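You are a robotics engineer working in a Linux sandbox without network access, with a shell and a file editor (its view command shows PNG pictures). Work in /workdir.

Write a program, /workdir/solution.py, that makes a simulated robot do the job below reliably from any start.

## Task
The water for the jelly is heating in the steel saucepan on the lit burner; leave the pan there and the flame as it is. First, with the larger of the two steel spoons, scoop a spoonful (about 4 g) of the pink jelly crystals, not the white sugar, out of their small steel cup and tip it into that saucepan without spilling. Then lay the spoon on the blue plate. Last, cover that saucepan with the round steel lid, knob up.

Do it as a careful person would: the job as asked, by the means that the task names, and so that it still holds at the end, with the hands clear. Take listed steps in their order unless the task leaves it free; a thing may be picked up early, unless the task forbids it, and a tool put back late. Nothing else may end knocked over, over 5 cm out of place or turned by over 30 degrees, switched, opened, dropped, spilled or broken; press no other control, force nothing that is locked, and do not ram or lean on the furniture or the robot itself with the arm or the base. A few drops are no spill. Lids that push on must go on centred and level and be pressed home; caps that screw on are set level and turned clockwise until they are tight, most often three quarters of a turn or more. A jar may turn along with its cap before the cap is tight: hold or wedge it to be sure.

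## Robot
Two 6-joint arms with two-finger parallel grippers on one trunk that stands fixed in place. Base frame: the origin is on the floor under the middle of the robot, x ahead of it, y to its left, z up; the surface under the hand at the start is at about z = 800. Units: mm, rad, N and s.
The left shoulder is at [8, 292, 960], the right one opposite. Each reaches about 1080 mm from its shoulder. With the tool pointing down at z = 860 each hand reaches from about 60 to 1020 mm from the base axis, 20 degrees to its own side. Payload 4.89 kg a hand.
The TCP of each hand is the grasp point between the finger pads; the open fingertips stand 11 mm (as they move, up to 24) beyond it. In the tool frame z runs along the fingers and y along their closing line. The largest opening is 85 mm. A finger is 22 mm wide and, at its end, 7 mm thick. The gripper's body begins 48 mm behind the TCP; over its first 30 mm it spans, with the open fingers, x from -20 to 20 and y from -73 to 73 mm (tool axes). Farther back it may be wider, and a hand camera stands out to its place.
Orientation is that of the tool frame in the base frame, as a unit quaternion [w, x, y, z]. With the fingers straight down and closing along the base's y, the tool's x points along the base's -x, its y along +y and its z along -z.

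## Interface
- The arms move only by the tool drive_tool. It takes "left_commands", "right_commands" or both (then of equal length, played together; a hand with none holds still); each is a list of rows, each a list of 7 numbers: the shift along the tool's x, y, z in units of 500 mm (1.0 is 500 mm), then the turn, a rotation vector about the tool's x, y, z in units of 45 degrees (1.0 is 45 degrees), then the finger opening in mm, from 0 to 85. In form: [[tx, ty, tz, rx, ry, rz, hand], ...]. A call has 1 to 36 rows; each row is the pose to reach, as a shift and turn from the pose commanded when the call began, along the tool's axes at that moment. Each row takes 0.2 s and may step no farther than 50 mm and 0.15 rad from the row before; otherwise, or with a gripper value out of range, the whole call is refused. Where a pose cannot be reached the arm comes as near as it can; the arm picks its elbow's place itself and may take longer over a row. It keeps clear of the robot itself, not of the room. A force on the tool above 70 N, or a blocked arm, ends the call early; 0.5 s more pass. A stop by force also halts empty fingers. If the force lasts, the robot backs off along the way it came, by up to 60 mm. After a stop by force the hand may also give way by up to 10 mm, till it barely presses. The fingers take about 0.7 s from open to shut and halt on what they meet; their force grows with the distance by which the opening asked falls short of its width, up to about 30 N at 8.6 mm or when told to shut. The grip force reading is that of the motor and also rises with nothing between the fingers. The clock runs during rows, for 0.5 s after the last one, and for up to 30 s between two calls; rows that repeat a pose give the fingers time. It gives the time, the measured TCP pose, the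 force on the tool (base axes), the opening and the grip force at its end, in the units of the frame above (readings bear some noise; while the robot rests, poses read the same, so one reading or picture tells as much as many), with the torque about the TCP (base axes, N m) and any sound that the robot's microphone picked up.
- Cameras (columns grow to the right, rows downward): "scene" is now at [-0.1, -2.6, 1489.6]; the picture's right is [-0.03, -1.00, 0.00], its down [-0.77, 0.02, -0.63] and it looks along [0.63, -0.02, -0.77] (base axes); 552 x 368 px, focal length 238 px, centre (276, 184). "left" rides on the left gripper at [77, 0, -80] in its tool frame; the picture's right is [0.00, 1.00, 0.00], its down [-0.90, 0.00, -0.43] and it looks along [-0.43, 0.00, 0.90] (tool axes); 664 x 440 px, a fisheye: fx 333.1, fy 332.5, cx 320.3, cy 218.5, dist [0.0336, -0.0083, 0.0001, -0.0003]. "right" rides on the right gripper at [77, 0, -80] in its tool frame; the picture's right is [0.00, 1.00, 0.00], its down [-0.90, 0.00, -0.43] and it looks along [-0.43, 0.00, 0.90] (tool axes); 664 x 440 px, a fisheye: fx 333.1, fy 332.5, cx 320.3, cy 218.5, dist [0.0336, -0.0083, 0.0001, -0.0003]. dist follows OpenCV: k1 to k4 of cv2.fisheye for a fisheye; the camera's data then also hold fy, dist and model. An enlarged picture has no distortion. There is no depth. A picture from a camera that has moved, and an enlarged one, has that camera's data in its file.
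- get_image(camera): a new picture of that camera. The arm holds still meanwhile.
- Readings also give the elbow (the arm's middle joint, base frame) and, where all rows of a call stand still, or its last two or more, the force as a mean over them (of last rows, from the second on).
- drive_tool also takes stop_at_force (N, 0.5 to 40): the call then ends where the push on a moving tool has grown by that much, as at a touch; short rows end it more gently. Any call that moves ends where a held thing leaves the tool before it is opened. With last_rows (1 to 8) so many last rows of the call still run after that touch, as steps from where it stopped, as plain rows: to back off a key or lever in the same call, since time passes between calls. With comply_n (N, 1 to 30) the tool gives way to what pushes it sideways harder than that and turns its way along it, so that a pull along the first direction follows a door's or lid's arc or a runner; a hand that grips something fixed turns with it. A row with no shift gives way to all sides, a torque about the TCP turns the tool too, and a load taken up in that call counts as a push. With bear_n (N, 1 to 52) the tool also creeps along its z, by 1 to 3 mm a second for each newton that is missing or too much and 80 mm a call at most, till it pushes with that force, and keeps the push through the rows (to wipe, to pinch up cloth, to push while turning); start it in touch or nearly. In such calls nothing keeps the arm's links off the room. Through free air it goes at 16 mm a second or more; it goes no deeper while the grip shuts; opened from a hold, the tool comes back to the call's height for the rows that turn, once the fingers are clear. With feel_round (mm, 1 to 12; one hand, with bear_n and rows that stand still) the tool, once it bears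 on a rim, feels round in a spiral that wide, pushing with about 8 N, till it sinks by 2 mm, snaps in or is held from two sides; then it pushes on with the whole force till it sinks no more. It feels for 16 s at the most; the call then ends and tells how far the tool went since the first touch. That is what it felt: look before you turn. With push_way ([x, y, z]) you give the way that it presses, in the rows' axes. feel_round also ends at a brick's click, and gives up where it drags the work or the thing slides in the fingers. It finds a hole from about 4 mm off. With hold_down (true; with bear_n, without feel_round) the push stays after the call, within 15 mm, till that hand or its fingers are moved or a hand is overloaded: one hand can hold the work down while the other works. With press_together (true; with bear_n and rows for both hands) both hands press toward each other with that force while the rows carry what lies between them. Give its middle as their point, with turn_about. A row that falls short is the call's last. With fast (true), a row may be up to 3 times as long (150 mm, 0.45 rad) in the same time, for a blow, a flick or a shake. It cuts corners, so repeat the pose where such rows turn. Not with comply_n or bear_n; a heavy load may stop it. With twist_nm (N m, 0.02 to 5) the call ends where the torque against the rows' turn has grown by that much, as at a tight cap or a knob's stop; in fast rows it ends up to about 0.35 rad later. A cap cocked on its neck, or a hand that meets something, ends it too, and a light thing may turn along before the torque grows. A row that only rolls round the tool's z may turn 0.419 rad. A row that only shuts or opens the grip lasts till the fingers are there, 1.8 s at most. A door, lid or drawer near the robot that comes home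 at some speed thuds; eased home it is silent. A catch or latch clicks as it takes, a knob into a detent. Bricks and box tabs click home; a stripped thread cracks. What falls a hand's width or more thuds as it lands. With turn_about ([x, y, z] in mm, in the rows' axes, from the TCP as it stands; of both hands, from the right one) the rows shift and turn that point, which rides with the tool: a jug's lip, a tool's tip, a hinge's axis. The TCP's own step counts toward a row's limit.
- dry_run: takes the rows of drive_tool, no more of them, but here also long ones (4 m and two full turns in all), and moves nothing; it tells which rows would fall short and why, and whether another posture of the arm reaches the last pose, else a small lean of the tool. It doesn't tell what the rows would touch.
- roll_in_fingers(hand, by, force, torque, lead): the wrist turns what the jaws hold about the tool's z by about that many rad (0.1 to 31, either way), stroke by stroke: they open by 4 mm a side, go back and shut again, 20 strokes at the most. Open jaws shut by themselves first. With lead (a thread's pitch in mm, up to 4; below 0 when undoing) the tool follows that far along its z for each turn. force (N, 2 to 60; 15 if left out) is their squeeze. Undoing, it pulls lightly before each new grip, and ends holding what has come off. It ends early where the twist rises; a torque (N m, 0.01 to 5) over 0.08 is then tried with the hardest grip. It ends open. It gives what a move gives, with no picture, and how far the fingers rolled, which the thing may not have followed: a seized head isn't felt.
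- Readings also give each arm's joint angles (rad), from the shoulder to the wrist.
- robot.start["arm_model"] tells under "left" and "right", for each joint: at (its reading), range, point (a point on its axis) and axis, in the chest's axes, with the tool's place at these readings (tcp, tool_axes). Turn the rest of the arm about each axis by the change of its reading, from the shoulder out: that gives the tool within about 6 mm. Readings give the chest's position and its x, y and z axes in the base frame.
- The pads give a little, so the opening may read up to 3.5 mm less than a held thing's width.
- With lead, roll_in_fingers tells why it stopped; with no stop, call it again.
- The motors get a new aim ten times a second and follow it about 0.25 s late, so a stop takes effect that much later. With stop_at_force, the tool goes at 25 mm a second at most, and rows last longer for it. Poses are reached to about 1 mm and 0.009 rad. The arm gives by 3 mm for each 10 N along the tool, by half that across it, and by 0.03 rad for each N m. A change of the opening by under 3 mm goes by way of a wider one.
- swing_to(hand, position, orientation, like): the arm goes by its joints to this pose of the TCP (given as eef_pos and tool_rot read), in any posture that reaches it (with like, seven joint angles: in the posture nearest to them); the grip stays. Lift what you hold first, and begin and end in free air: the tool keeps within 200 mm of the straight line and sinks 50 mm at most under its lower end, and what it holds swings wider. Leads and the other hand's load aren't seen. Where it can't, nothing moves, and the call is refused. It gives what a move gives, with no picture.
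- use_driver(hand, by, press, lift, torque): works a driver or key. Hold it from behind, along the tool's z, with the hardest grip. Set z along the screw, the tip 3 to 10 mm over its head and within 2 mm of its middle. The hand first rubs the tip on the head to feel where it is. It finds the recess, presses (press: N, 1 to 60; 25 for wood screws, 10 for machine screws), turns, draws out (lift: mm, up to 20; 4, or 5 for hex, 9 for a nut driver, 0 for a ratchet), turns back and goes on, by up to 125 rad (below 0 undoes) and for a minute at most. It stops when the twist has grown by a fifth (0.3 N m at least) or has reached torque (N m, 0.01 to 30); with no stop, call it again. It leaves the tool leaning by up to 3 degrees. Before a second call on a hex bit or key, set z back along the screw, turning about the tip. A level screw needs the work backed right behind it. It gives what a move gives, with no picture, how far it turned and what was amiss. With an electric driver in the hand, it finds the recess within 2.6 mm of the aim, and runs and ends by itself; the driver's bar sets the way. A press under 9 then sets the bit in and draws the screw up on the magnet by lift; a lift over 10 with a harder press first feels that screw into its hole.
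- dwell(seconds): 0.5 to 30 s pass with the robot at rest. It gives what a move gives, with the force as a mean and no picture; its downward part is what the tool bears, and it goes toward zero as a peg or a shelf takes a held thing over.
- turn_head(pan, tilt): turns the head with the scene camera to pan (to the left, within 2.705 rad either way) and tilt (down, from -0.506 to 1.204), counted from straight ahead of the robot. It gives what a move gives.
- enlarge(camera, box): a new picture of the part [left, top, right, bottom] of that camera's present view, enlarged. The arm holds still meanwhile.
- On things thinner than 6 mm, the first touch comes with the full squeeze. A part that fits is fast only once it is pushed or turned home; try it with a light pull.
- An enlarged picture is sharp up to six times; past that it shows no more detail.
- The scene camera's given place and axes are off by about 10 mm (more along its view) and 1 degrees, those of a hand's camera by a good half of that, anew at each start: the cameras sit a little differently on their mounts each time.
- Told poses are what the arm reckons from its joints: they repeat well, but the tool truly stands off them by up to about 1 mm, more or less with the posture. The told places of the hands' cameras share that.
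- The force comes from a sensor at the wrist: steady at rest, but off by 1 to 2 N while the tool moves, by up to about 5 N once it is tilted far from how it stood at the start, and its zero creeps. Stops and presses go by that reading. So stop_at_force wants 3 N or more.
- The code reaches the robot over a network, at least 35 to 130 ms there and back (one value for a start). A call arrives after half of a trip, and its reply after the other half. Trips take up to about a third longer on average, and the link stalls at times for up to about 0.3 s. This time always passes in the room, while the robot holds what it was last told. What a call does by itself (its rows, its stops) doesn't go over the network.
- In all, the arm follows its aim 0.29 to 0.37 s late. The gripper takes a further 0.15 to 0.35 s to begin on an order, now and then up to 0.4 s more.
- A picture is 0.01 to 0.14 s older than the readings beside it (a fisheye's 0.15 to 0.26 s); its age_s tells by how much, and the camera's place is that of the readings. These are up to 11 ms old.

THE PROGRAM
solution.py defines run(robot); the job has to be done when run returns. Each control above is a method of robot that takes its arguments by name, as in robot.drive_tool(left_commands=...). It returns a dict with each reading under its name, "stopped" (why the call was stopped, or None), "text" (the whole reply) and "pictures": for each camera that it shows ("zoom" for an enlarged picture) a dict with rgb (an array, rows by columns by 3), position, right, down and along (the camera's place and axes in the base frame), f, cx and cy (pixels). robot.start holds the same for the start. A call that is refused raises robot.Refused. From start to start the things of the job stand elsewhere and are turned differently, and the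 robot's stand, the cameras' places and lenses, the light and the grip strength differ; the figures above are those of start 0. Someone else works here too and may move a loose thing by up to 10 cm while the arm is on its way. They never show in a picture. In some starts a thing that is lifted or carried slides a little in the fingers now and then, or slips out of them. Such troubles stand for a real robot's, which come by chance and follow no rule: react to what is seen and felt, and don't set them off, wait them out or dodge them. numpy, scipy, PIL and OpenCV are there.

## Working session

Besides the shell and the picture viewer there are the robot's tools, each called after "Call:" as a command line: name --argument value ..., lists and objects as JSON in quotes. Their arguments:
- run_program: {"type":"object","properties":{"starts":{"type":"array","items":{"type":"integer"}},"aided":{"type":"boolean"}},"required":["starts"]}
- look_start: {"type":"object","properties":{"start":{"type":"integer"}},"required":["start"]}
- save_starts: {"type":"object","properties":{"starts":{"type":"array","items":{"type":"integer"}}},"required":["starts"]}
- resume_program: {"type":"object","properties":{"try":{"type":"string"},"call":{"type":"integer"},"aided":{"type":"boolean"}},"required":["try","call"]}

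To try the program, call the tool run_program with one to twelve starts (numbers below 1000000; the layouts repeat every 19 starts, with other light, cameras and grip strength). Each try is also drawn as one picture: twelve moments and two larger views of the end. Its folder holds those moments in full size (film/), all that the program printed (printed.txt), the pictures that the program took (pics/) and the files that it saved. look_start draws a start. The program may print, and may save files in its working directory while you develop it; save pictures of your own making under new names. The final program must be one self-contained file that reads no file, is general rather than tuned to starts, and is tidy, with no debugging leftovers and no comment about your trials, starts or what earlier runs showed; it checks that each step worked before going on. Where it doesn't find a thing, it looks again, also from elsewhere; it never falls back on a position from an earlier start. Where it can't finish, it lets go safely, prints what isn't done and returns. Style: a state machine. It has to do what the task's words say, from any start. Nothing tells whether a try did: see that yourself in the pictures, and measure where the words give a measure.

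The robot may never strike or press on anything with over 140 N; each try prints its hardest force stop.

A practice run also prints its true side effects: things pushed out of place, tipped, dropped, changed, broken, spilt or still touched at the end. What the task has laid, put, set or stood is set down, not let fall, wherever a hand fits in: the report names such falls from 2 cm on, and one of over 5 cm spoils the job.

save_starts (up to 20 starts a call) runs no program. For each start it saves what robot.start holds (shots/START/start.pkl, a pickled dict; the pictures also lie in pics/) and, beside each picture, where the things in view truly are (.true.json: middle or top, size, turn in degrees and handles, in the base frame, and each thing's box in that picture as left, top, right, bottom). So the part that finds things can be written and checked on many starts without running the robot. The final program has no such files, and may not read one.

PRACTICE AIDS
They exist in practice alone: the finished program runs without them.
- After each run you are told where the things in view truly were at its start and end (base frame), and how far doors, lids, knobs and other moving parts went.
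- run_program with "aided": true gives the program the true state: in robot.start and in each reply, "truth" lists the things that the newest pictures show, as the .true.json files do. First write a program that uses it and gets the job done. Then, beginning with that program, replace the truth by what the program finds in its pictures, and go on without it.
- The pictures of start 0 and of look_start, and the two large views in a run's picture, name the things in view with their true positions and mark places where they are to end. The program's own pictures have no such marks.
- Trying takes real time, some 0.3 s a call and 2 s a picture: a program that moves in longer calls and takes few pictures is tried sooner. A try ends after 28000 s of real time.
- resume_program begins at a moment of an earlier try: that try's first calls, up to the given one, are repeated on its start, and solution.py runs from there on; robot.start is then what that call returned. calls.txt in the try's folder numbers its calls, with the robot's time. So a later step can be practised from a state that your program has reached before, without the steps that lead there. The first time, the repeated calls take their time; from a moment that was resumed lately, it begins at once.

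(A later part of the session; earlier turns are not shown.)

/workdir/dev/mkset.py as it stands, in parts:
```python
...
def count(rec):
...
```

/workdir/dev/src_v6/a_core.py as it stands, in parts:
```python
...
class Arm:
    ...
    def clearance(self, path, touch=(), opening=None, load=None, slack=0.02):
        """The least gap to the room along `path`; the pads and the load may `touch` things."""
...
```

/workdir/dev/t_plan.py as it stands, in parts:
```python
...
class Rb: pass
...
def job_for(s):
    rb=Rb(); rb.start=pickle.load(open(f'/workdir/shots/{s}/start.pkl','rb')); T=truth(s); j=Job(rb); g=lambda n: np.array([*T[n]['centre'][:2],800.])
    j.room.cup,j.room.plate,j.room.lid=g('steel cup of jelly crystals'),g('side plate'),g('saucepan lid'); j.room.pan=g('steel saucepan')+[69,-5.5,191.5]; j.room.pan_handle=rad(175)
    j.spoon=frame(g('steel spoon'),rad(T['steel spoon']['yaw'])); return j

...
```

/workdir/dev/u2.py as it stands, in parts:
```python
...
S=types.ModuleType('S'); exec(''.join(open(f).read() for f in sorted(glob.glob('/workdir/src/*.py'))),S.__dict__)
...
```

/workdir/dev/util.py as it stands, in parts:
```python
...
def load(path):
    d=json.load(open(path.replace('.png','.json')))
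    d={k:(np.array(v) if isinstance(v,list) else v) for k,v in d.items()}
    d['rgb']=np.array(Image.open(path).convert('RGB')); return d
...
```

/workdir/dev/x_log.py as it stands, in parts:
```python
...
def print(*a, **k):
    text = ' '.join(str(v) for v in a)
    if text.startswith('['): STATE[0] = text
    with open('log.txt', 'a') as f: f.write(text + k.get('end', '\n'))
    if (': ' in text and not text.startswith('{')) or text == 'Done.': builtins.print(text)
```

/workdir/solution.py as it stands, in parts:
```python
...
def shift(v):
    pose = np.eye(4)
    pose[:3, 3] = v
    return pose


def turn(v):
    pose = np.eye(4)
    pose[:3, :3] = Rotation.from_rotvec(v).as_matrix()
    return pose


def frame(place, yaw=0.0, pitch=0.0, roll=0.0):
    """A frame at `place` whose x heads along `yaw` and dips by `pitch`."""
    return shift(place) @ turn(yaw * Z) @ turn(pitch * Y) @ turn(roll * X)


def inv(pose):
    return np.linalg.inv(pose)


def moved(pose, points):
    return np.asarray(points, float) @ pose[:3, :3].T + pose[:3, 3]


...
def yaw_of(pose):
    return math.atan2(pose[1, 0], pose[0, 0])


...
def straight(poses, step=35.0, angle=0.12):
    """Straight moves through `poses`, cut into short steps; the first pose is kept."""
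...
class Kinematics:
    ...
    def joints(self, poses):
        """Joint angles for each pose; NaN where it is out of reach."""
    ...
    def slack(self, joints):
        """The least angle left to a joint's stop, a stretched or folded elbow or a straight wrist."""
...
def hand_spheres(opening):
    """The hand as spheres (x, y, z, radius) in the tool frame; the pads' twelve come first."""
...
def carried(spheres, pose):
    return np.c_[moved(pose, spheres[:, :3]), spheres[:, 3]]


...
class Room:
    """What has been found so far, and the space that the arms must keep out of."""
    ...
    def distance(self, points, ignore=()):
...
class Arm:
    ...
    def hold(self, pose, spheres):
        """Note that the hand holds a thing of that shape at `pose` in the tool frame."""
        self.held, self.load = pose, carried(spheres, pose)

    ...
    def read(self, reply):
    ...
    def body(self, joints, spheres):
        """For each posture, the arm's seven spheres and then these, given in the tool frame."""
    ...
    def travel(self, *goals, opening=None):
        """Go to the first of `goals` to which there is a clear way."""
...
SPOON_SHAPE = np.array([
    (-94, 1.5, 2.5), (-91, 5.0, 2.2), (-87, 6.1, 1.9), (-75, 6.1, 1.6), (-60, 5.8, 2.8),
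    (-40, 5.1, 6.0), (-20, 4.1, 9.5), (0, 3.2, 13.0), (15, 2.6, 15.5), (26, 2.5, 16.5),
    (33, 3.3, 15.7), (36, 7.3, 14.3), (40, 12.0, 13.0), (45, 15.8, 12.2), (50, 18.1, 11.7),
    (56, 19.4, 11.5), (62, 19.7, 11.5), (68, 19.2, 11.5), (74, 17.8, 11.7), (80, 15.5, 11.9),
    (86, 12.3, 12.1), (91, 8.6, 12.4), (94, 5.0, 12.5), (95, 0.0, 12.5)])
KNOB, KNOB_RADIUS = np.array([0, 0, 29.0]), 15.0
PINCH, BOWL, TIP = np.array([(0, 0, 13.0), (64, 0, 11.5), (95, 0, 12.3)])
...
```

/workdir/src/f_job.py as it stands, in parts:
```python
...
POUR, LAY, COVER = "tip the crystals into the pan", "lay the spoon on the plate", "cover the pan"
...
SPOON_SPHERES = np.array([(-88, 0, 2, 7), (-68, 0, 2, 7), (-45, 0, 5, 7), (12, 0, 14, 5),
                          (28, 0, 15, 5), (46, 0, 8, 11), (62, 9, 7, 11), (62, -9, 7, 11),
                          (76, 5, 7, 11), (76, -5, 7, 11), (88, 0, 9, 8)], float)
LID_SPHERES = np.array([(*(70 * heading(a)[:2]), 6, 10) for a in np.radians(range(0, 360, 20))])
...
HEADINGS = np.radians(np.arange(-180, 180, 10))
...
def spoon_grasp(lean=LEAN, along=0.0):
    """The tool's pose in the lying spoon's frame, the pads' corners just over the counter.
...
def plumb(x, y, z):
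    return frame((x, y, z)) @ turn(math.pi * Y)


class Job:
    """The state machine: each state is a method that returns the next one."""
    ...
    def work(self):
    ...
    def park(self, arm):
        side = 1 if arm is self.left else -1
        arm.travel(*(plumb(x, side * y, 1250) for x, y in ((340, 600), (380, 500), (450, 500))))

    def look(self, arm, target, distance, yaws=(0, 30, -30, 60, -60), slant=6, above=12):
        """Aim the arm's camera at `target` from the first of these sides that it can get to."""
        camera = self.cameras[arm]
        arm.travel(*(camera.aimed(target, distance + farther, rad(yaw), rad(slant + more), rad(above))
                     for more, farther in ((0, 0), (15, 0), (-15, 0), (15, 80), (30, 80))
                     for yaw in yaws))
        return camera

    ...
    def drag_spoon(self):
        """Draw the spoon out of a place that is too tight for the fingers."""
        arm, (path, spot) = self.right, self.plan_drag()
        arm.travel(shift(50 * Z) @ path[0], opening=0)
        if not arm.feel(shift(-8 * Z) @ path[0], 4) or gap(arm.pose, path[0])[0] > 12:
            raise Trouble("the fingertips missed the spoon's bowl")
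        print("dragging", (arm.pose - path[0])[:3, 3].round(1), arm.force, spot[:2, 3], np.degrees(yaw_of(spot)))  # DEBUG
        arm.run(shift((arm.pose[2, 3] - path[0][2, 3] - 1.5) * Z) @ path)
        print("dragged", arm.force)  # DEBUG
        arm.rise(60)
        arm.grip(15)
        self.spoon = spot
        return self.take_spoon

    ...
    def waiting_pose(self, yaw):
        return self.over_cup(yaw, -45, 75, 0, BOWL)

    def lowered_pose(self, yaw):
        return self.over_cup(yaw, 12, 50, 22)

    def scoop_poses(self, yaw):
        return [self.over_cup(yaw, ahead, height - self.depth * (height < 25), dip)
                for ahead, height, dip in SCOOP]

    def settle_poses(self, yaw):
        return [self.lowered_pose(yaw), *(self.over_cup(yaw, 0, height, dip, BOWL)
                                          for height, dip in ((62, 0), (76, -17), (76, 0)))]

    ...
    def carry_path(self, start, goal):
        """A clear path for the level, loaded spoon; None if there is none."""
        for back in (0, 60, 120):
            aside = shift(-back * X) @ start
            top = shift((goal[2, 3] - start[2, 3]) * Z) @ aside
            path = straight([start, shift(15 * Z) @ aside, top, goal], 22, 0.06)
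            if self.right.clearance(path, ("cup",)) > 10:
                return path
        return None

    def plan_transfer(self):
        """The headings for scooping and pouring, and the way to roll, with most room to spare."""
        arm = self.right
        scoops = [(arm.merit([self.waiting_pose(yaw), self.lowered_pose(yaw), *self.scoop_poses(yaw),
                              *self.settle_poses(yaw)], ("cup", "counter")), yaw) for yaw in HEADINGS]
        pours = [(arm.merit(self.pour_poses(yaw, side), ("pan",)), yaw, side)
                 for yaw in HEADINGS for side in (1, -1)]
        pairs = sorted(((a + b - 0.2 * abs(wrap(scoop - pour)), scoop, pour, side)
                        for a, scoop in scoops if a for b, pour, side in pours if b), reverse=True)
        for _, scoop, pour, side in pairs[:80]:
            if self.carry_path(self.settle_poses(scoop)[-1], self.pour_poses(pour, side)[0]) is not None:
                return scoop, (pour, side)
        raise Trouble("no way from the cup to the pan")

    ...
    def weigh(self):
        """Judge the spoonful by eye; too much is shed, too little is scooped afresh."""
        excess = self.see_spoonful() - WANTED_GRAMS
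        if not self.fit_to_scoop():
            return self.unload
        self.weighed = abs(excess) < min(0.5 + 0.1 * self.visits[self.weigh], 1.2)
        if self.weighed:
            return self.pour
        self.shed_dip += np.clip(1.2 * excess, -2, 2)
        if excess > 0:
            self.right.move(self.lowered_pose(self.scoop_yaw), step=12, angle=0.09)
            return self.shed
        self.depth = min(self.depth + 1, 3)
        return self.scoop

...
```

Call:
run_program --starts '[2,14,1,10]' --aided true

```text
start 2: the program ran to its end; ended at 351 s after 139 calls; force stops 0; side effects: none; picture: runs/026_start2/film.png
truly, at the start (base frame, mm): steel spoon middle [440.0, -112.0, 809.0], turned -11.0 degrees; steel cup of jelly crystals middle [515.0, 89.0, 821.0], turned 121.0 degrees; steel saucepan middle [797.0, 6.0, 970.0], turned 175.0 degrees; side plate middle [535.0, -320.0, 810.0], turned 73.0 degrees; saucepan lid middle [504.0, 361.0, 816.0], turned -59.0 degrees; left burner knob middle [679.0, 3.0, 856.0], turned to 90.0 degrees (shut 0.0, open 140.0)
truly, at the end (base frame, mm): steel spoon middle [545.0, -111.0, 809.0], turned -16.0 degrees; steel cup of jelly crystals middle [515.0, 89.0, 821.0], turned 121.0 degrees; steel saucepan middle [797.0, 6.0, 970.0], turned 175.0 degrees; side plate middle [535.0, -320.0, 810.0], turned 73.0 degrees; saucepan lid middle [504.0, 361.0, 816.0], turned -59.0 degrees
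truly, parts that move: left burner knob turns from 0 (shut) to 140 (open) degrees: 90 at the start, 90 to 90 on the way, 90 at the end; right burner knob turns from 0 (shut) to 140 (open) degrees: 0 at the start, 0 to 0 on the way, 0 at the end; right crockery cupboard door turns from 0 (shut) to 108 (open) degrees: 0 at the start, 0 to 0 on the way, 0 at the end
take_spoon: the spoon is not where it was
Not done: lay the spoon on the plate; cover the pan

start 14: the program ran to its end; ended at 276 s after 112 calls; force stops 0; side effects: none; picture: runs/026_start14/film.png
truly, at the start (base frame, mm): steel spoon middle [578.0, 25.0, 809.0], turned 84.0 degrees; steel cup of jelly crystals middle [465.0, 105.0, 821.0], turned -70.0 degrees; steel saucepan middle [797.0, 6.0, 970.0], turned 175.0 degrees; side plate middle [454.0, -306.0, 810.0], turned 87.0 degrees; saucepan lid middle [532.0, 373.0, 816.0], turned -110.0 degrees
truly, at the end (base frame, mm): steel spoon middle [562.0, -51.0, 809.0], turned 69.0 degrees; steel cup of jelly crystals middle [465.0, 105.0, 821.0], turned -70.0 degrees; steel saucepan middle [797.0, 6.0, 970.0], turned 175.0 degrees; side plate middle [454.0, -306.0, 810.0], turned 87.0 degrees; saucepan lid middle [532.0, 373.0, 816.0], turned -110.0 degrees
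truly, parts that move: left burner knob turns from 0 (shut) to 140 (open) degrees: 90 at the start, 90 to 90 on the way, 90 at the end; right burner knob turns from 0 (shut) to 140 (open) degrees: 0 at the start, 0 to 0 on the way, 0 at the end; right crockery cupboard door turns from 0 (shut) to 108 (open) degrees: 0 at the start, 0 to 0 on the way, 0 at the end
Not done: lay the spoon on the plate; cover the pan

start 1: the program ran to its end; ended at 316 s after 133 calls; force stops 0; side effects: none; picture: runs/026_start1/film.png
truly, at the start (base frame, mm): steel spoon middle [601.0, -66.0, 809.0], turned 26.0 degrees; steel cup of jelly crystals middle [649.0, 79.0, 821.0], turned 169.0 degrees; steel saucepan middle [847.0, 6.0, 970.0], turned 175.0 degrees; side plate middle [575.0, -282.0, 810.0], turned 145.0 degrees; saucepan lid middle [528.0, 299.0, 816.0], turned -44.0 degrees
truly, at the end (base frame, mm): steel spoon middle [582.0, -78.0, 809.0], turned 0.0 degrees; steel cup of jelly crystals middle [649.0, 79.0, 821.0], turned 169.0 degrees; steel saucepan middle [847.0, 6.0, 970.0], turned 175.0 degrees; side plate middle [575.0, -282.0, 810.0], turned 145.0 degrees; saucepan lid middle [528.0, 299.0, 816.0], turned -44.0 degrees
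truly, parts that move: left burner knob turns from 0 (shut) to 140 (open) degrees: 90 at the start, 90 to 90 on the way, 90 at the end; right burner knob turns from 0 (shut) to 140 (open) degrees: 0 at the start, 0 to 0 on the way, 0 at the end; right crockery cupboard door turns from 0 (shut) to 108 (open) degrees: 0 at the start, 0 to 0 on the way, 0 at the end
Not done: lay the spoon on the plate; cover the pan

start 10: the program ran to its end; ended at 328 s after 126 calls; force stops 0; side effects: none; picture: runs/026_start10/film.png
truly, at the start (base frame, mm): steel spoon middle [518.0, -132.0, 809.0], turned -16.0 degrees; steel cup of jelly crystals middle [438.0, 93.0, 821.0], turned 96.0 degrees; steel saucepan middle [747.0, -44.0, 970.0], turned 175.0 degrees; side plate middle [446.0, -329.0, 810.0], turned -122.0 degrees; saucepan lid middle [474.0, 298.0, 816.0], turned 39.0 degrees
truly, at the end (base frame, mm): steel spoon middle [481.0, -80.0, 809.0], turned -4.0 degrees; steel cup of jelly crystals middle [438.0, 93.0, 821.0], turned 96.0 degrees; steel saucepan middle [747.0, -44.0, 970.0], turned 175.0 degrees; side plate middle [446.0, -329.0, 810.0], turned -122.0 degrees; saucepan lid middle [474.0, 298.0, 816.0], turned 39.0 degrees
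truly, parts that move: left burner knob turns from 0 (shut) to 140 (open) degrees: 90 at the start, 90 to 90 on the way, 90 at the end; right burner knob turns from 0 (shut) to 140 (open) degrees: 0 at the start, 0 to 0 on the way, 0 at the end; right crockery cupboard door turns from 0 (shut) to 108 (open) degrees: 0 at the start, 0 to 0 on the way, 0 at the end
take_spoon: the spoon is not where it was
Not done: lay the spoon on the plate; cover the pan
```

```bash
cd /workdir && for d in runs/026*; do echo == $d; grep -E "dragg|spoon \[|gripped|set down|spoonful|: the|\[unload|give_up" $d/log.txt | sed -E 's/lying roll [-0-9. ]*//; s/\[take_spoon\] //' | tr -s ' ' | uniq | cut -c1-110 | paste -sd'|'; done
```

```text
== runs/026_start1
spoon [600.9 -65.2 800. ] 25.6 0.92|[drag_spoon] dragging [-0. -0.3 0.4] [0. 0.5 1.4] [ 600.90682853 -115.20069708] 25.61818181818182|dragged [-0.6 2.6 4.3]|spoon [ 601.1 -112.1 800. ] 24.4 0.92|[drag_spoon] dragging [1. 0.7 0.6] [0.1 0.6 1.6] [ 551.07012323 -112.08160988] 4.432491581066267|dragged [1.9 1.1 4.4]|spoon [ 552. -114.3 800. ] 5.4 0.97|spoon [ 553.4 -113.6 800. ] 5.6 0.92|spoon [ 553.5 -114.4 800. ] 5.4 0.86|gripped 25.0 False 39.1 [-1.3 -0.9 0.2]|[relay_spoon] set down True [0.4 0.1 0.5] [-0.4 -0.5 2. ]|spoon [575.7 -88.6 800. ] 5.4 0.94|spoon [577.6 -87.5 800. ] 5.6 0.91|spoon [576.8 -87.8 800. ] 5.4 0.77|gripped 40.0 True 7.1 [-1.5 -1.7 0.9]|spoonful 3.52 0.0 48.4|[unload] in hand [-0.9 0.3 2.9] [-7. -0. 1.] 0.88 7.1|spoonful 0.0 0.0 48.4|[relay_spoon] set down True [0.1 0.2 3.6] [-0.7 -1.1 1.4]|spoon [577.3 -84.5 800. ] 3.0 0.96|spoon [578.7 -82.9 800. ] 3.0 0.91|spoon [579.2 -83.3 800. ] 3.0 0.8|gripped 40.0 True 7.1 [-0.8 -1. 1.5]|[relay_spoon] set down True [0.3 0.2 2.5] [-0.9 -1.2 1.3]|spoon [578.6 -81.1 800. ] 0.6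 0.95|spoon [580.1 -80.1 800. ] 1.1 0.92|spoon [580.9 -80.6 800. ] 1.4 0.74|gripped 40.0 True 7.1 [-0.7 -2.1 1.5]|spoonful 3.33 0.0 48.4|spoonful 3.57 0.0 48.4|spoonful 0.0 0.0 48.4|[lay_spoon] [give_up] set down True [0.4 0.2 1.9] [-0.8 -1.3 0.7]
== runs/026_start10
spoon [ 518.6 -131.8 800. ] -16.9 0.98|[drag_spoon] dragging [ 0.6 -0.1 0.7] [0. 0.2 1.4] [ 468.62410206 -131.83831938] -16.936363636363616|dragged [1.4 0. 3.6]|spoon [ 470.9 -132. 800. ] -16.9 0.97|[drag_spoon] dragging [ 0.1 -0.4 -5.6] [0. 0. 0.8] [ 420.92217176 -132.01545107] -36.936363636363616|dragged [3. 1.5 5.5]|spoon [ 444. -132.4 800. ] -47.2 0.05|take_spoon: the spoon is not where it was|[resume] spoon [484.3 -85.6 800. ] -3.8 0.98|spoon [486.4 -84. 800. ] -3.8 0.87|spoon [486.8 -84.8 800. ] -3.5 0.77|gripped 40.0 True 7.2 [-0.5 -1.1 -0.4]|spoonful 4.81 0.0 48.4|[unload] in hand [-0.6 0.1 2.3] [-0. -0. 0.] 0.83 7.2|spoonful 0.0 0.0 48.4|[relay_spoon] set down True [0. 0. 2.5] [-0.5 -0.8 -0.2]|spoon [484.7 -82.9 800. ] -4.2 0.97|spoon [486.8 -81.8 800. ] -4.2 0.89|spoon [488.3 -81.9 800. ] -4.2 0.76|gripped 40.0 True 7.2 [-0.4 -1.2 -0.5]|spoonful 2.59 0.0 48.4|spoonful 5.53 1.0 46.7|spoonful 3.51 1.0 48.5|spoonful 2.83 1.0 48.5|spoonful 0.0 1.0 48.5|[lay_spoon] [give_up] set down True [-0.3 0. 7.1] [-0.2 -1.3 0.1]
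== runs/026_start14
spoon [579. 24.3 800. ] 83.7 0.95|[drag_spoon] dragging [0.1 0.2 0.2] [ 0.5 -0.1 1.2] [579.00519863 -25.68271621] 83.74545454545454|dragged [-0.4 2.4 4.9]|spoon [579.1 -24.4 800. ] 84.2 0.96|[drag_spoon] dragging [0.3 0.1 0.2] [-0.3 -0.2 1.1] [529.13515049 -24.43953359] 64.18316498031433|dragged [1.9 0.4 3.8]|spoon [530.7 -24.1 800. ] 66.1 0.92|spoon [531. -23.4 800. ] 66.1 0.94|spoon [530.9 -23.1 800. ] 66.3 0.92|gripped 25.0 False 39.2 [ 1.4 -2.1 -0.1]|[relay_spoon] set down True [0.5 0.2 0. ] [ 1.1 -2.1 1.1]|spoon [556.3 -49.6 800. ] 65.1 0.97|spoon [557.6 -49.1 800. ] 65.1 0.86|spoon [558.1 -49.3 800. ] 65.8 0.86|gripped 40.0 True 7.2 [ 1.7 -2.7 -0.2]|spoonful 5.0 0.0 48.4|[unload] in hand [-0.6 -0.4 2.7] [ 9. -0. 1.] 0.88 7.2|spoonful 0.0 0.0 48.4|[relay_spoon] set down True [0.6 0.2 3.8] [ 1.1 -2.2 1.1]|spoon [560.1 -50.2 800. ] 67.0 0.98|spoon [561.2 -49.6 800. ] 67.0 0.9|spoon [561.5 -50.3 800. ] 67.9 0.88|gripped 40.0 True 7.6 [ 1.6 -2.7 0.2]|spoonful 3.6 0.0 48.4|spoonful 3.18 0.0 48.4|spoonful 0.0 0.0 48.4|[lay_spoon] [give_up] set down True [0.1 0.7 1. ] [ 1.8 -2.1 1.2]
== runs/026_start2
spoon [ 440.7 -111.8 800. ] -10.8 0.98|[drag_spoon] dragging [ 0.4 0.4 -0.1] [-1. 0.1 1.3] [ 490.70974254 -111.792982 ] -10.814309762884479|dragged [-4.3 0.2 5. ]|spoon [ 489.9 -113.2 800. ] -10.6 1.0|[drag_spoon] dragging [-0.2 0.4 10.7] [-1. -0.5 -0.5] [489.93718237 -63.17252931] -30.564983162132563|dragged [ 0.9 -0.3 -0.4]|spoon [498.9 -70.3 800. ] -28.6 0.23|take_spoon: the spoon is not where it was|[resume] spoon [ 544.8 -117.7 800. ] -12.2 0.99|spoon [ 546.7 -117.1 800. ] -12.3 0.92|spoon [ 546.7 -116.3 800. ] -12.8 0.89|gripped 40.0 True 7.2 [-1.9 -0.6 1.1]|[relay_spoon] set down True [0.6 0. 2.2] [-2.4 -1. 1.3]|spoon [ 547.3 -116. 800. ] -13.3 0.98|spoon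 [ 548.4 -114.7 800. ] -13.5 0.9|spoon [ 548.7 -114.5 800. ] -13.8 0.84|gripped 40.0 True 7.2 [-3.3 -0.3 0.9]|spoonful 4.84 0.0 48.4|[unload] in hand [ 0.6 0.5 -0.9] [-4. -1. 0.] 0.79 7.2|spoonful 0.03 0.0 48.4|[relay_spoon] set down True [-0.1 -0.2 0.3] [-2.4 -0.6 1.6]|spoon [ 547.8 -114. 800. ] -14.7 1.0|spoon [ 549.1 -113.8 800. ] -14.5 0.88|spoon [ 548.3 -113.1 800. ] -15.3 0.79|gripped 40.0 True 7.2 [-1.9 -1.1 1.5]|spoonful 3.11 0.0 48.4|spoonful 4.57 1.0 47.3|spoonful 3.95 1.0 47.3|spoonful 0.0 1.0 47.3|[lay_spoon] [give_up] set down True [-0.3 -0.1 1.1] [-1.6 -0.4 1.3]
```

```bash
cd /workdir && python3 - <<'EOF'
def rep(a,b):
    global s
    assert s.count(a)==1,(s.count(a),a)
    s=s.replace(a,b)
p='src/f_job.py'; s=open(p).read()
rep("if not arm.feel(shift(-8 * Z) @ path[0], 4) or gap","if not arm.feel(shift(-4 * Z) @ path[0], 4) or gap")
rep("min(0.5 + 0.1 * self.visits[self.weigh], 1.2)","min(0.42 + 0.07 * self.visits[self.weigh], 1.1)")
rep("self.depth = min(self.depth + 1, 3)","self.depth = min(self.depth + 0.6, 3)")
open(p,'w').write(s)
EOF
dev/build.sh dev/x_log.py; cat dev/u2.py | head -20; cat > dev/t_all.py <<'EOF'
from t_mc import *
import solution as S, builtins
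LOG=[]
S.print=lambda *a,**k: LOG.append(' '.join(map(str,a)))
S.keep=lambda *a,**k: None
class R(Exception): pass
class Dry(Job):
    def __init__(s,rb,T,rng):
        Job.__init__(s,rb); s.T,s.rng=T,rng; s.minclear=99; s.rows=0; s.full=False
        for arm in (s.right,s.left):
            def setpose(p,arm=arm):
                arm.pose=p; q=arm.model.joints(p)
                if not np.isnan(q).any(): s.room.arms[arm.side]=arm.body(q,hand_spheres(arm.width))[0]
            def follow(path,opening=None,arm=arm,setpose=setpose,**k):
                if opening is not None: arm.opening=opening
                if arm.model.slack(arm.model.joints(path))<-0.06: setpose(path[0]); return "the arm fell short"
                if arm.held is None: arm.width=arm.opening
                setpose(path[-1]); s.rows+=len(path)
            def feel(pose,force,step=4.,arm=arm,follow=follow):
                if arm.held is not None or arm.opening==0:
                    follow(straight([arm.pose,shift((10 if arm.opening==0 and arm.held is not None else 4)*Z)@pose])); return True
                follow(straight([arm.pose,pose])); return False
            def grip(o,arm=arm):
                arm.opening=o; arm.width=o if o else (31 if arm is s.left else max(2*np.interp(moved(inv(s.spoon)@arm.pose,24*Z)[0]-9,*SPOON_SHAPE.T[:2]),5))
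            arm.follow,arm.feel,arm.grip=follow,feel,grip
            arm.read=lambda r: None
        class O:
            def clutter(self): return None
            def at(self,l,p): return np.zeros(len(p),bool)
        s.overview=O()
    def survey(s):
        if s.room.cup is None:
            for a,x,y in ((s.right,480,-160),(s.left,480,330)): a.travel(plumb(x,y,1260))
            s.room.cup,s.room.plate,s.room.lid,s.spoon=s.T['cup'],s.T['plate'],s.T['lid'],s.T['spoon']
        return s.find_pan if s.room.pan is None else s.resume
    def find_pan(s):
        s.park(s.left); s.look(s.right,np.array([860.,0,950]),500,(15,0),40,10); s.room.pan=s.T['pan']; return s.resume
    def calibrate(s,arm,centre,radius,views):
        arm.opening=85
        for v in views: s.look(arm,centre,*v)
        return centre
    def measure(s,camera,name,centre,reach): return centre
    def see_lying_spoon(s,*a): pass
    def wobble(s,arm,pivot,sd):
        r=s.rng.normal(0,1,3)*np.radians(sd); arm.hold(arm.held@shift(pivot)@turn(r)@shift(-pivot),SPOON_SPHERES if arm is s.right else LID_SPHERES)
    def see_spoon_in_hand(s): s.wobble(s.right,PINCH,(2,2,.3)); return True
    def see_lid_in_hand(s): s.wobble(s.left,KNOB,(3,3,0))
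    def shed(s): s.full=True; return Job.shed(s)
    def see_spoonful(s):
        s.see_spoon_in_hand(); s.n=getattr(s,'n',0)+1
        if np.linalg.norm((s.right.pose[:3,3]-s.room.pan)[:2])<130 and s.right.pose[2,3]>1000:
            g=4. if s.full else 0.; s.full=False; return g
        return 4.
    def check_lid(s):
        s.room.lid=s.room.pan-2*Z; s.look(s.left,s.room.pan,300,(-22,-10,-35),25); s.todo.remove(COVER); return s.resume
def layout(rng):
    while True:
        pan=np.array([rng.uniform(810,920),rng.uniform(-55,55),991.5]); g=lambda a,b,c,d: np.array([pan[0]+rng.uniform(a,b),pan[1]+rng.uniform(c,d),800.])
        T=dict(pan=pan,cup=g(-460,-245,30,260),plate=g(-430,-280,-340,-120),lid=g(-440,-295,230,550),spoon=frame(g(-440,-240,-130,60),rng.uniform(-3.14,3.14)))
        r=Room(); r.pan,r.cup,r.plate,r.lid=pan,T['cup'],T['plate'],T['lid']; pts=carried(SPOON_SPHERES,T['spoon'])
        if (r.distance(pts[:,:3],('counter',))-pts[:,3]).min()>15 and np.linalg.norm(T['cup']-T['lid'])>150 and np.linalg.norm(T['cup']-T['plate'])>170: return T
if __name__=='__main__':
    ok=n=0; t0=time.time()
    for seed in range(int(sys.argv[1]),int(sys.argv[2])):
        if time.time()-t0>520: break
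        rng=np.random.default_rng(seed); T=layout(rng); rb=Rb(); rb.start=pickle.load(open(f'/workdir/shots/{seed%19}/start.pkl','rb')); rb.Refused=R; rb.dwell=lambda **k: None
        LOG.clear(); j=Dry(rb,T,rng); j.work(); n+=1; ok+=not j.todo
        tr=[l for l in LOG if ': ' in l and not l.startswith('Not')]
        if tr or j.todo: builtins.print(seed,'OK' if not j.todo else 'FAIL',{k:(v[:2,3] if k=='spoon' else v[:2]).round().astype(int).tolist() for k,v in T.items()},round(np.degrees(yaw_of(T['spoon']))),list(Counter(tr).items()),flush=True)
    builtins.print(ok,n)
EOF
cd dev; (python3 t_all.py 0 400 > /tmp/a0.txt 2>&1 &); python3 t_all.py 1000 1400 > /tmp/a1.txt 2>&1; sleep 12; cat /tmp/a0.txt /tmp/a1.txt | cut -c1-260 | tail -50
```

```text
1559 solution.py
import pickle, sys, glob, numpy as np, cv2, types, time
from PIL import Image
np.set_printoptions(precision=2,suppress=True,linewidth=160)
S=types.ModuleType('S'); exec(''.join(open(f).read() for f in sorted(glob.glob('/workdir/src/*.py'))),S.__dict__)
globals().update({k:v for k,v in S.__dict__.items() if not k.startswith('__')})
STARTS=[0,1,2,3,6,8,9,11,14,17]
def views(s): return pickle.load(open(f'/workdir/runs/007_start{s}/views.pkl','rb'))
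def tile(ims,cols,w,out='/workdir/dev/m.png'):
    ims=[Image.fromarray(np.clip(i,0,255).astype(np.uint8)).convert('RGB') for i in ims]
    ims=[i.resize((w,int(i.height*w/i.width)),Image.LANCZOS) for i in ims]; h=max(i.height for i in ims)
    W=Image.new('RGB',(w*cols,h*((len(ims)+cols-1)//cols)))
    for k,i in enumerate(ims): W.paste(i,(w*(k%cols),h*(k//cols)))
    W.save(out)
[pour] [lay_spoon] set down True [0. 0. 0.] [0. 0. 0.]
[check_spoon] [resume] [calibrate_left] [take_lid] gripped -90.0 31 [0. 0. 0.]
[cover] cover 1.9171251870269315 -59.99999999999999
lid down True [ 0.  0. -2.] [0. 0. 0.]
[check_lid] [resume] Done.
[survey] [find_pan] [resume] [calibrate_right] [take_spoon] aside 0.0
aside 0.0
reached [0. 0. 0.]
gripped 40.0 True 6.445043805897481 [0. 0. 0.]
bite 12.0 0.1
[resume] [go_to_cup] bite 12.1 0.8
[scoop] bite 12.1 1.0
[shed] [weigh] bite 12.1 0.7
[pour] [lay_spoon] set down True [0. 0. 0.] [0. 0. 0.]
[check_spoon] [resume] [calibrate_left] [take_lid] gripped -130.0 31 [0. 0. 0.]
[cover] cover 1.921717033469164 -59.99999999999999
lid down True [ 0.  0. -2.] [0. 0. 0.]
[check_lid] [resume] Done.
[survey] [find_pan] [resume] [calibrate_right] [take_spoon] aside -0.0
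aside -0.0
reached [-0. -0.  0.]
gripped 40.0 True 6.445043805897486 [0. 0. 0.]
bite 12.0 0.2
[resume] [go_to_cup] bite 12.1 0.5
[scoop] bite 12.0 -0.2
[shed] [weigh] bite 12.0 -0.1
[pour] [lay_spoon] set down True [0. 0. 0.] [0. 0. 0.]
[check_spoon] [resume] [calibrate_left] [take_lid] gripped -140.0 31 [0. 0. 0.]
[cover] cover 1.913532094949082 -59.99999999999999
lid down True [ 0.  0. -2.] [0. 0. 0.]
[check_lid] [resume] Done.
[survey] [find_pan] [resume] [calibrate_right] [take_spoon] aside -0.0
aside 0.0
reached [-0.  0.  0.]
gripped 25.0 True 6.583750495103358 [0. 0. 0.]
[relay_spoon] set down True [0. 0. 0.] [0. 0. 0.]
[take_spoon] aside -0.0
aside 0.0
reached [0. 0. 0.]
gripped 40.0 True 6.445043805897484 [0. 0. 0.]
bite 11.9 -0.4
[resume] [go_to_cup] bite 11.9 -0.3
[scoop] bite 11.9 -0.2
[shed] [weigh] bite 11.8 -0.6
[pour] [lay_spoon] set down True [0. 0. 0.] [0. 0. 0.]
[check_spoon] [resume] [calibrate_left] [take_lid] gripped -80.0 31 [0. 0. 0.]
[cover] cover 1.9139360498173463 -59.99999999999999
lid down True [ 0.  0. -2.] [0. 0. 0.]
[check_lid] [resume] Done.
396 400
```

```bash
cd /workdir/dev && tail -qn1 /tmp/a0.txt /tmp/a1.txt; grep -h -o -E "[a-z_]+: [a-z].*" /tmp/a0.txt /tmp/a1.txt | grep -v "'" | sort | uniq -c | sort -rn; grep -h FAIL /tmp/a0.txt /tmp/a1.txt | cut -c1-200; sed -i 's/^import solution as S, builtins/import builtins/' t_all.py
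```

```text
396 400
396 400
     48 go_to_cup: no way from the cup to the pan
      8 done: tip the crystals into the pan; lay the spoon on the plate; cover the pan
      2 scoop: right arm: the arm fell short
      2 cover: no room to set the lid on the pan
      1 scoop: the spoon caught in the cup: the arm fell short
112 FAIL {'pan': [900, 51], 'cup': [611, 308], 'plate': [547, -247], 'lid': [578, 596], 'spoon': [613, -58]} -63 []
170 FAIL {'pan': [897, 50], 'cup': [621, 302], 'plate': [495, -75], 'lid': [461, 298], 'spoon': [588, 49]} 130 []
175 FAIL {'pan': [861, 2], 'cup': [611, 33], 'plate': [544, -317], 'lid': [530, 335], 'spoon': [482, -107]} 40 []
328 FAIL {'pan': [884, 45], 'cup': [639, 236], 'plate': [537, -143], 'lid': [558, 394], 'spoon': [512, 94]} 96 []
1074 FAIL {'pan': [920, -16], 'cup': [672, 206], 'plate': [567, -276], 'lid': [522, 295], 'spoon': [591, -25]} -55 []
1208 FAIL {'pan': [863, 27], 'cup': [610, 277], 'plate': [579, -209], 'lid': [455, 361], 'spoon': [428, -32]} 54 []
1242 FAIL {'pan': [907, 49], 'cup': [650, 230], 'plate': [601, -252], 'lid': [505, 292], 'spoon': [615, 20]} 97 []
1281 FAIL {'pan': [883, 39], 'cup': [612, 275], 'plate': [594, -248], 'lid': [550, 506], 'spoon': [523, -31]} -70 []
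```

```bash
cd /workdir/dev && cat > t_fail.py <<'EOF'
from t_all import *
for seed in (112,170,175,328,1074,1208,1242,1281):
    rng=np.random.default_rng(seed); T=layout(rng); rb=Rb(); rb.start=pickle.load(open(f'/workdir/shots/{seed%19}/start.pkl','rb'))
    j=Dry(rb,T,rng); j.room.cup,j.room.plate,j.room.lid,j.room.pan=T['cup'],T['plate'],T['lid'],T['pan']; a=j.right; j.park(j.left); a.opening=0; a.hold(inv(spoon_grasp()),SPOON_SPHERES)
    out=[]
    for y in HEADINGS:
        parts=[[j.waiting_pose(y),j.lowered_pose(y)],j.scoop_poses(y),j.settle_poses(y)]
        c=[a.clearance(straight(p,25,.2),('cup','counter'),slack=.06) for p in parts]
        out.append((min(c),round(np.degrees(y)),np.round(c)))
    out.sort(key=lambda o:-o[0]); print(seed,(T['cup']-T['pan'])[:2].round(),*[f'{y}:{c}' for _,y,c in out[:4]])
for s in range(19):
    j=job_for(s); print((j.room.cup-j.room.pan)[:2].round(),end=' ')
EOF
python3 t_fail.py
```

```text
112 [-289.  256.] -180:[-inf -inf -inf] -170:[-inf -inf -inf] -160:[-inf -inf -inf] -150:[-inf -inf -inf]
170 [-275.  252.] -180:[-inf -inf -inf] -170:[-inf -inf -inf] -160:[-inf -inf -inf] -150:[-inf -inf -inf]
175 [-250.   30.] 40:[31.  8. 22.] 50:[27.  2. 23.] -80:[28.  0.  5.] 10:[33. -4. 14.]
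328 [-245.  191.] 0:[54. 52. 47.] -10:[55. 52. 37.] -20:[58. 52. 31.] -30:[49. 52. 14.]
1074 [-248.  222.] -30:[26. 47.  3.] -40:[28. 46.  3.] -20:[30. 46.  3.] -10:[47. 46.  3.]
1208 [-253.  250.] -180:[-inf -inf -inf] -170:[-inf -inf -inf] -160:[-inf -inf -inf] -150:[-inf -inf -inf]
1242 [-257.  180.] -40:[35. 46.  3.] -10:[34. 46.  3.] -30:[28. 46. -1.] -20:[26. 46. -6.]
1281 [-271.  235.] 130:[-33.  24. -47.] -180:[-inf -inf -inf] -170:[-inf -inf -inf] -160:[-inf -inf -inf]
[-370.   60.] [-267.   78.] [-351.   88.] [-350.   96.] [-293.  166.] [-289.   78.] [-454.  102.] [-400.  104.] [-414.  234.] [-304.   86.] [-378.  142.] [-417.  114.] [-339.   66.] [-302.  130.] [-401.  104.] [-397.  142.] [-374.  190.] [-364.  120.] [-460.  198.] 
```

```bash
cd /workdir && python3 - <<'EOF'
def rep(a,b):
    global s
    assert s.count(a)==1,(s.count(a),a)
    s=s.replace(a,b)
p='src/f_job.py'; s=open(p).read()
rep('''        for back in (0, 60, 120):
            aside = shift(-back * X) @ start
''','''        for right, back in itertools.product((0, 100), (0, 60, 120, 200)):
            aside = shift((-back, -right, 0)) @ start
''')
rep('''*self.settle_poses(yaw)], ("cup", "counter")), yaw) for yaw in HEADINGS]''','''*self.settle_poses(yaw)], ("cup", "counter"), least=2), yaw)
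                  for yaw in HEADINGS]''')
open(p,'w').write(s)
EOF
cd dev; for s in 175 328 1074 1242; do python3 t_all.py $s $((s+1)); done 2>&1 | cut -c1-260
```

```text
1 1
328 FAIL {'pan': [884, 45], 'cup': [639, 236], 'plate': [537, -143], 'lid': [558, 394], 'spoon': [512, 94]} 96 [('scoop: right arm: the arm fell short', 1), ('go_to_cup: no way from the cup to the pan', 6)]
0 1
1 1
1 1
```

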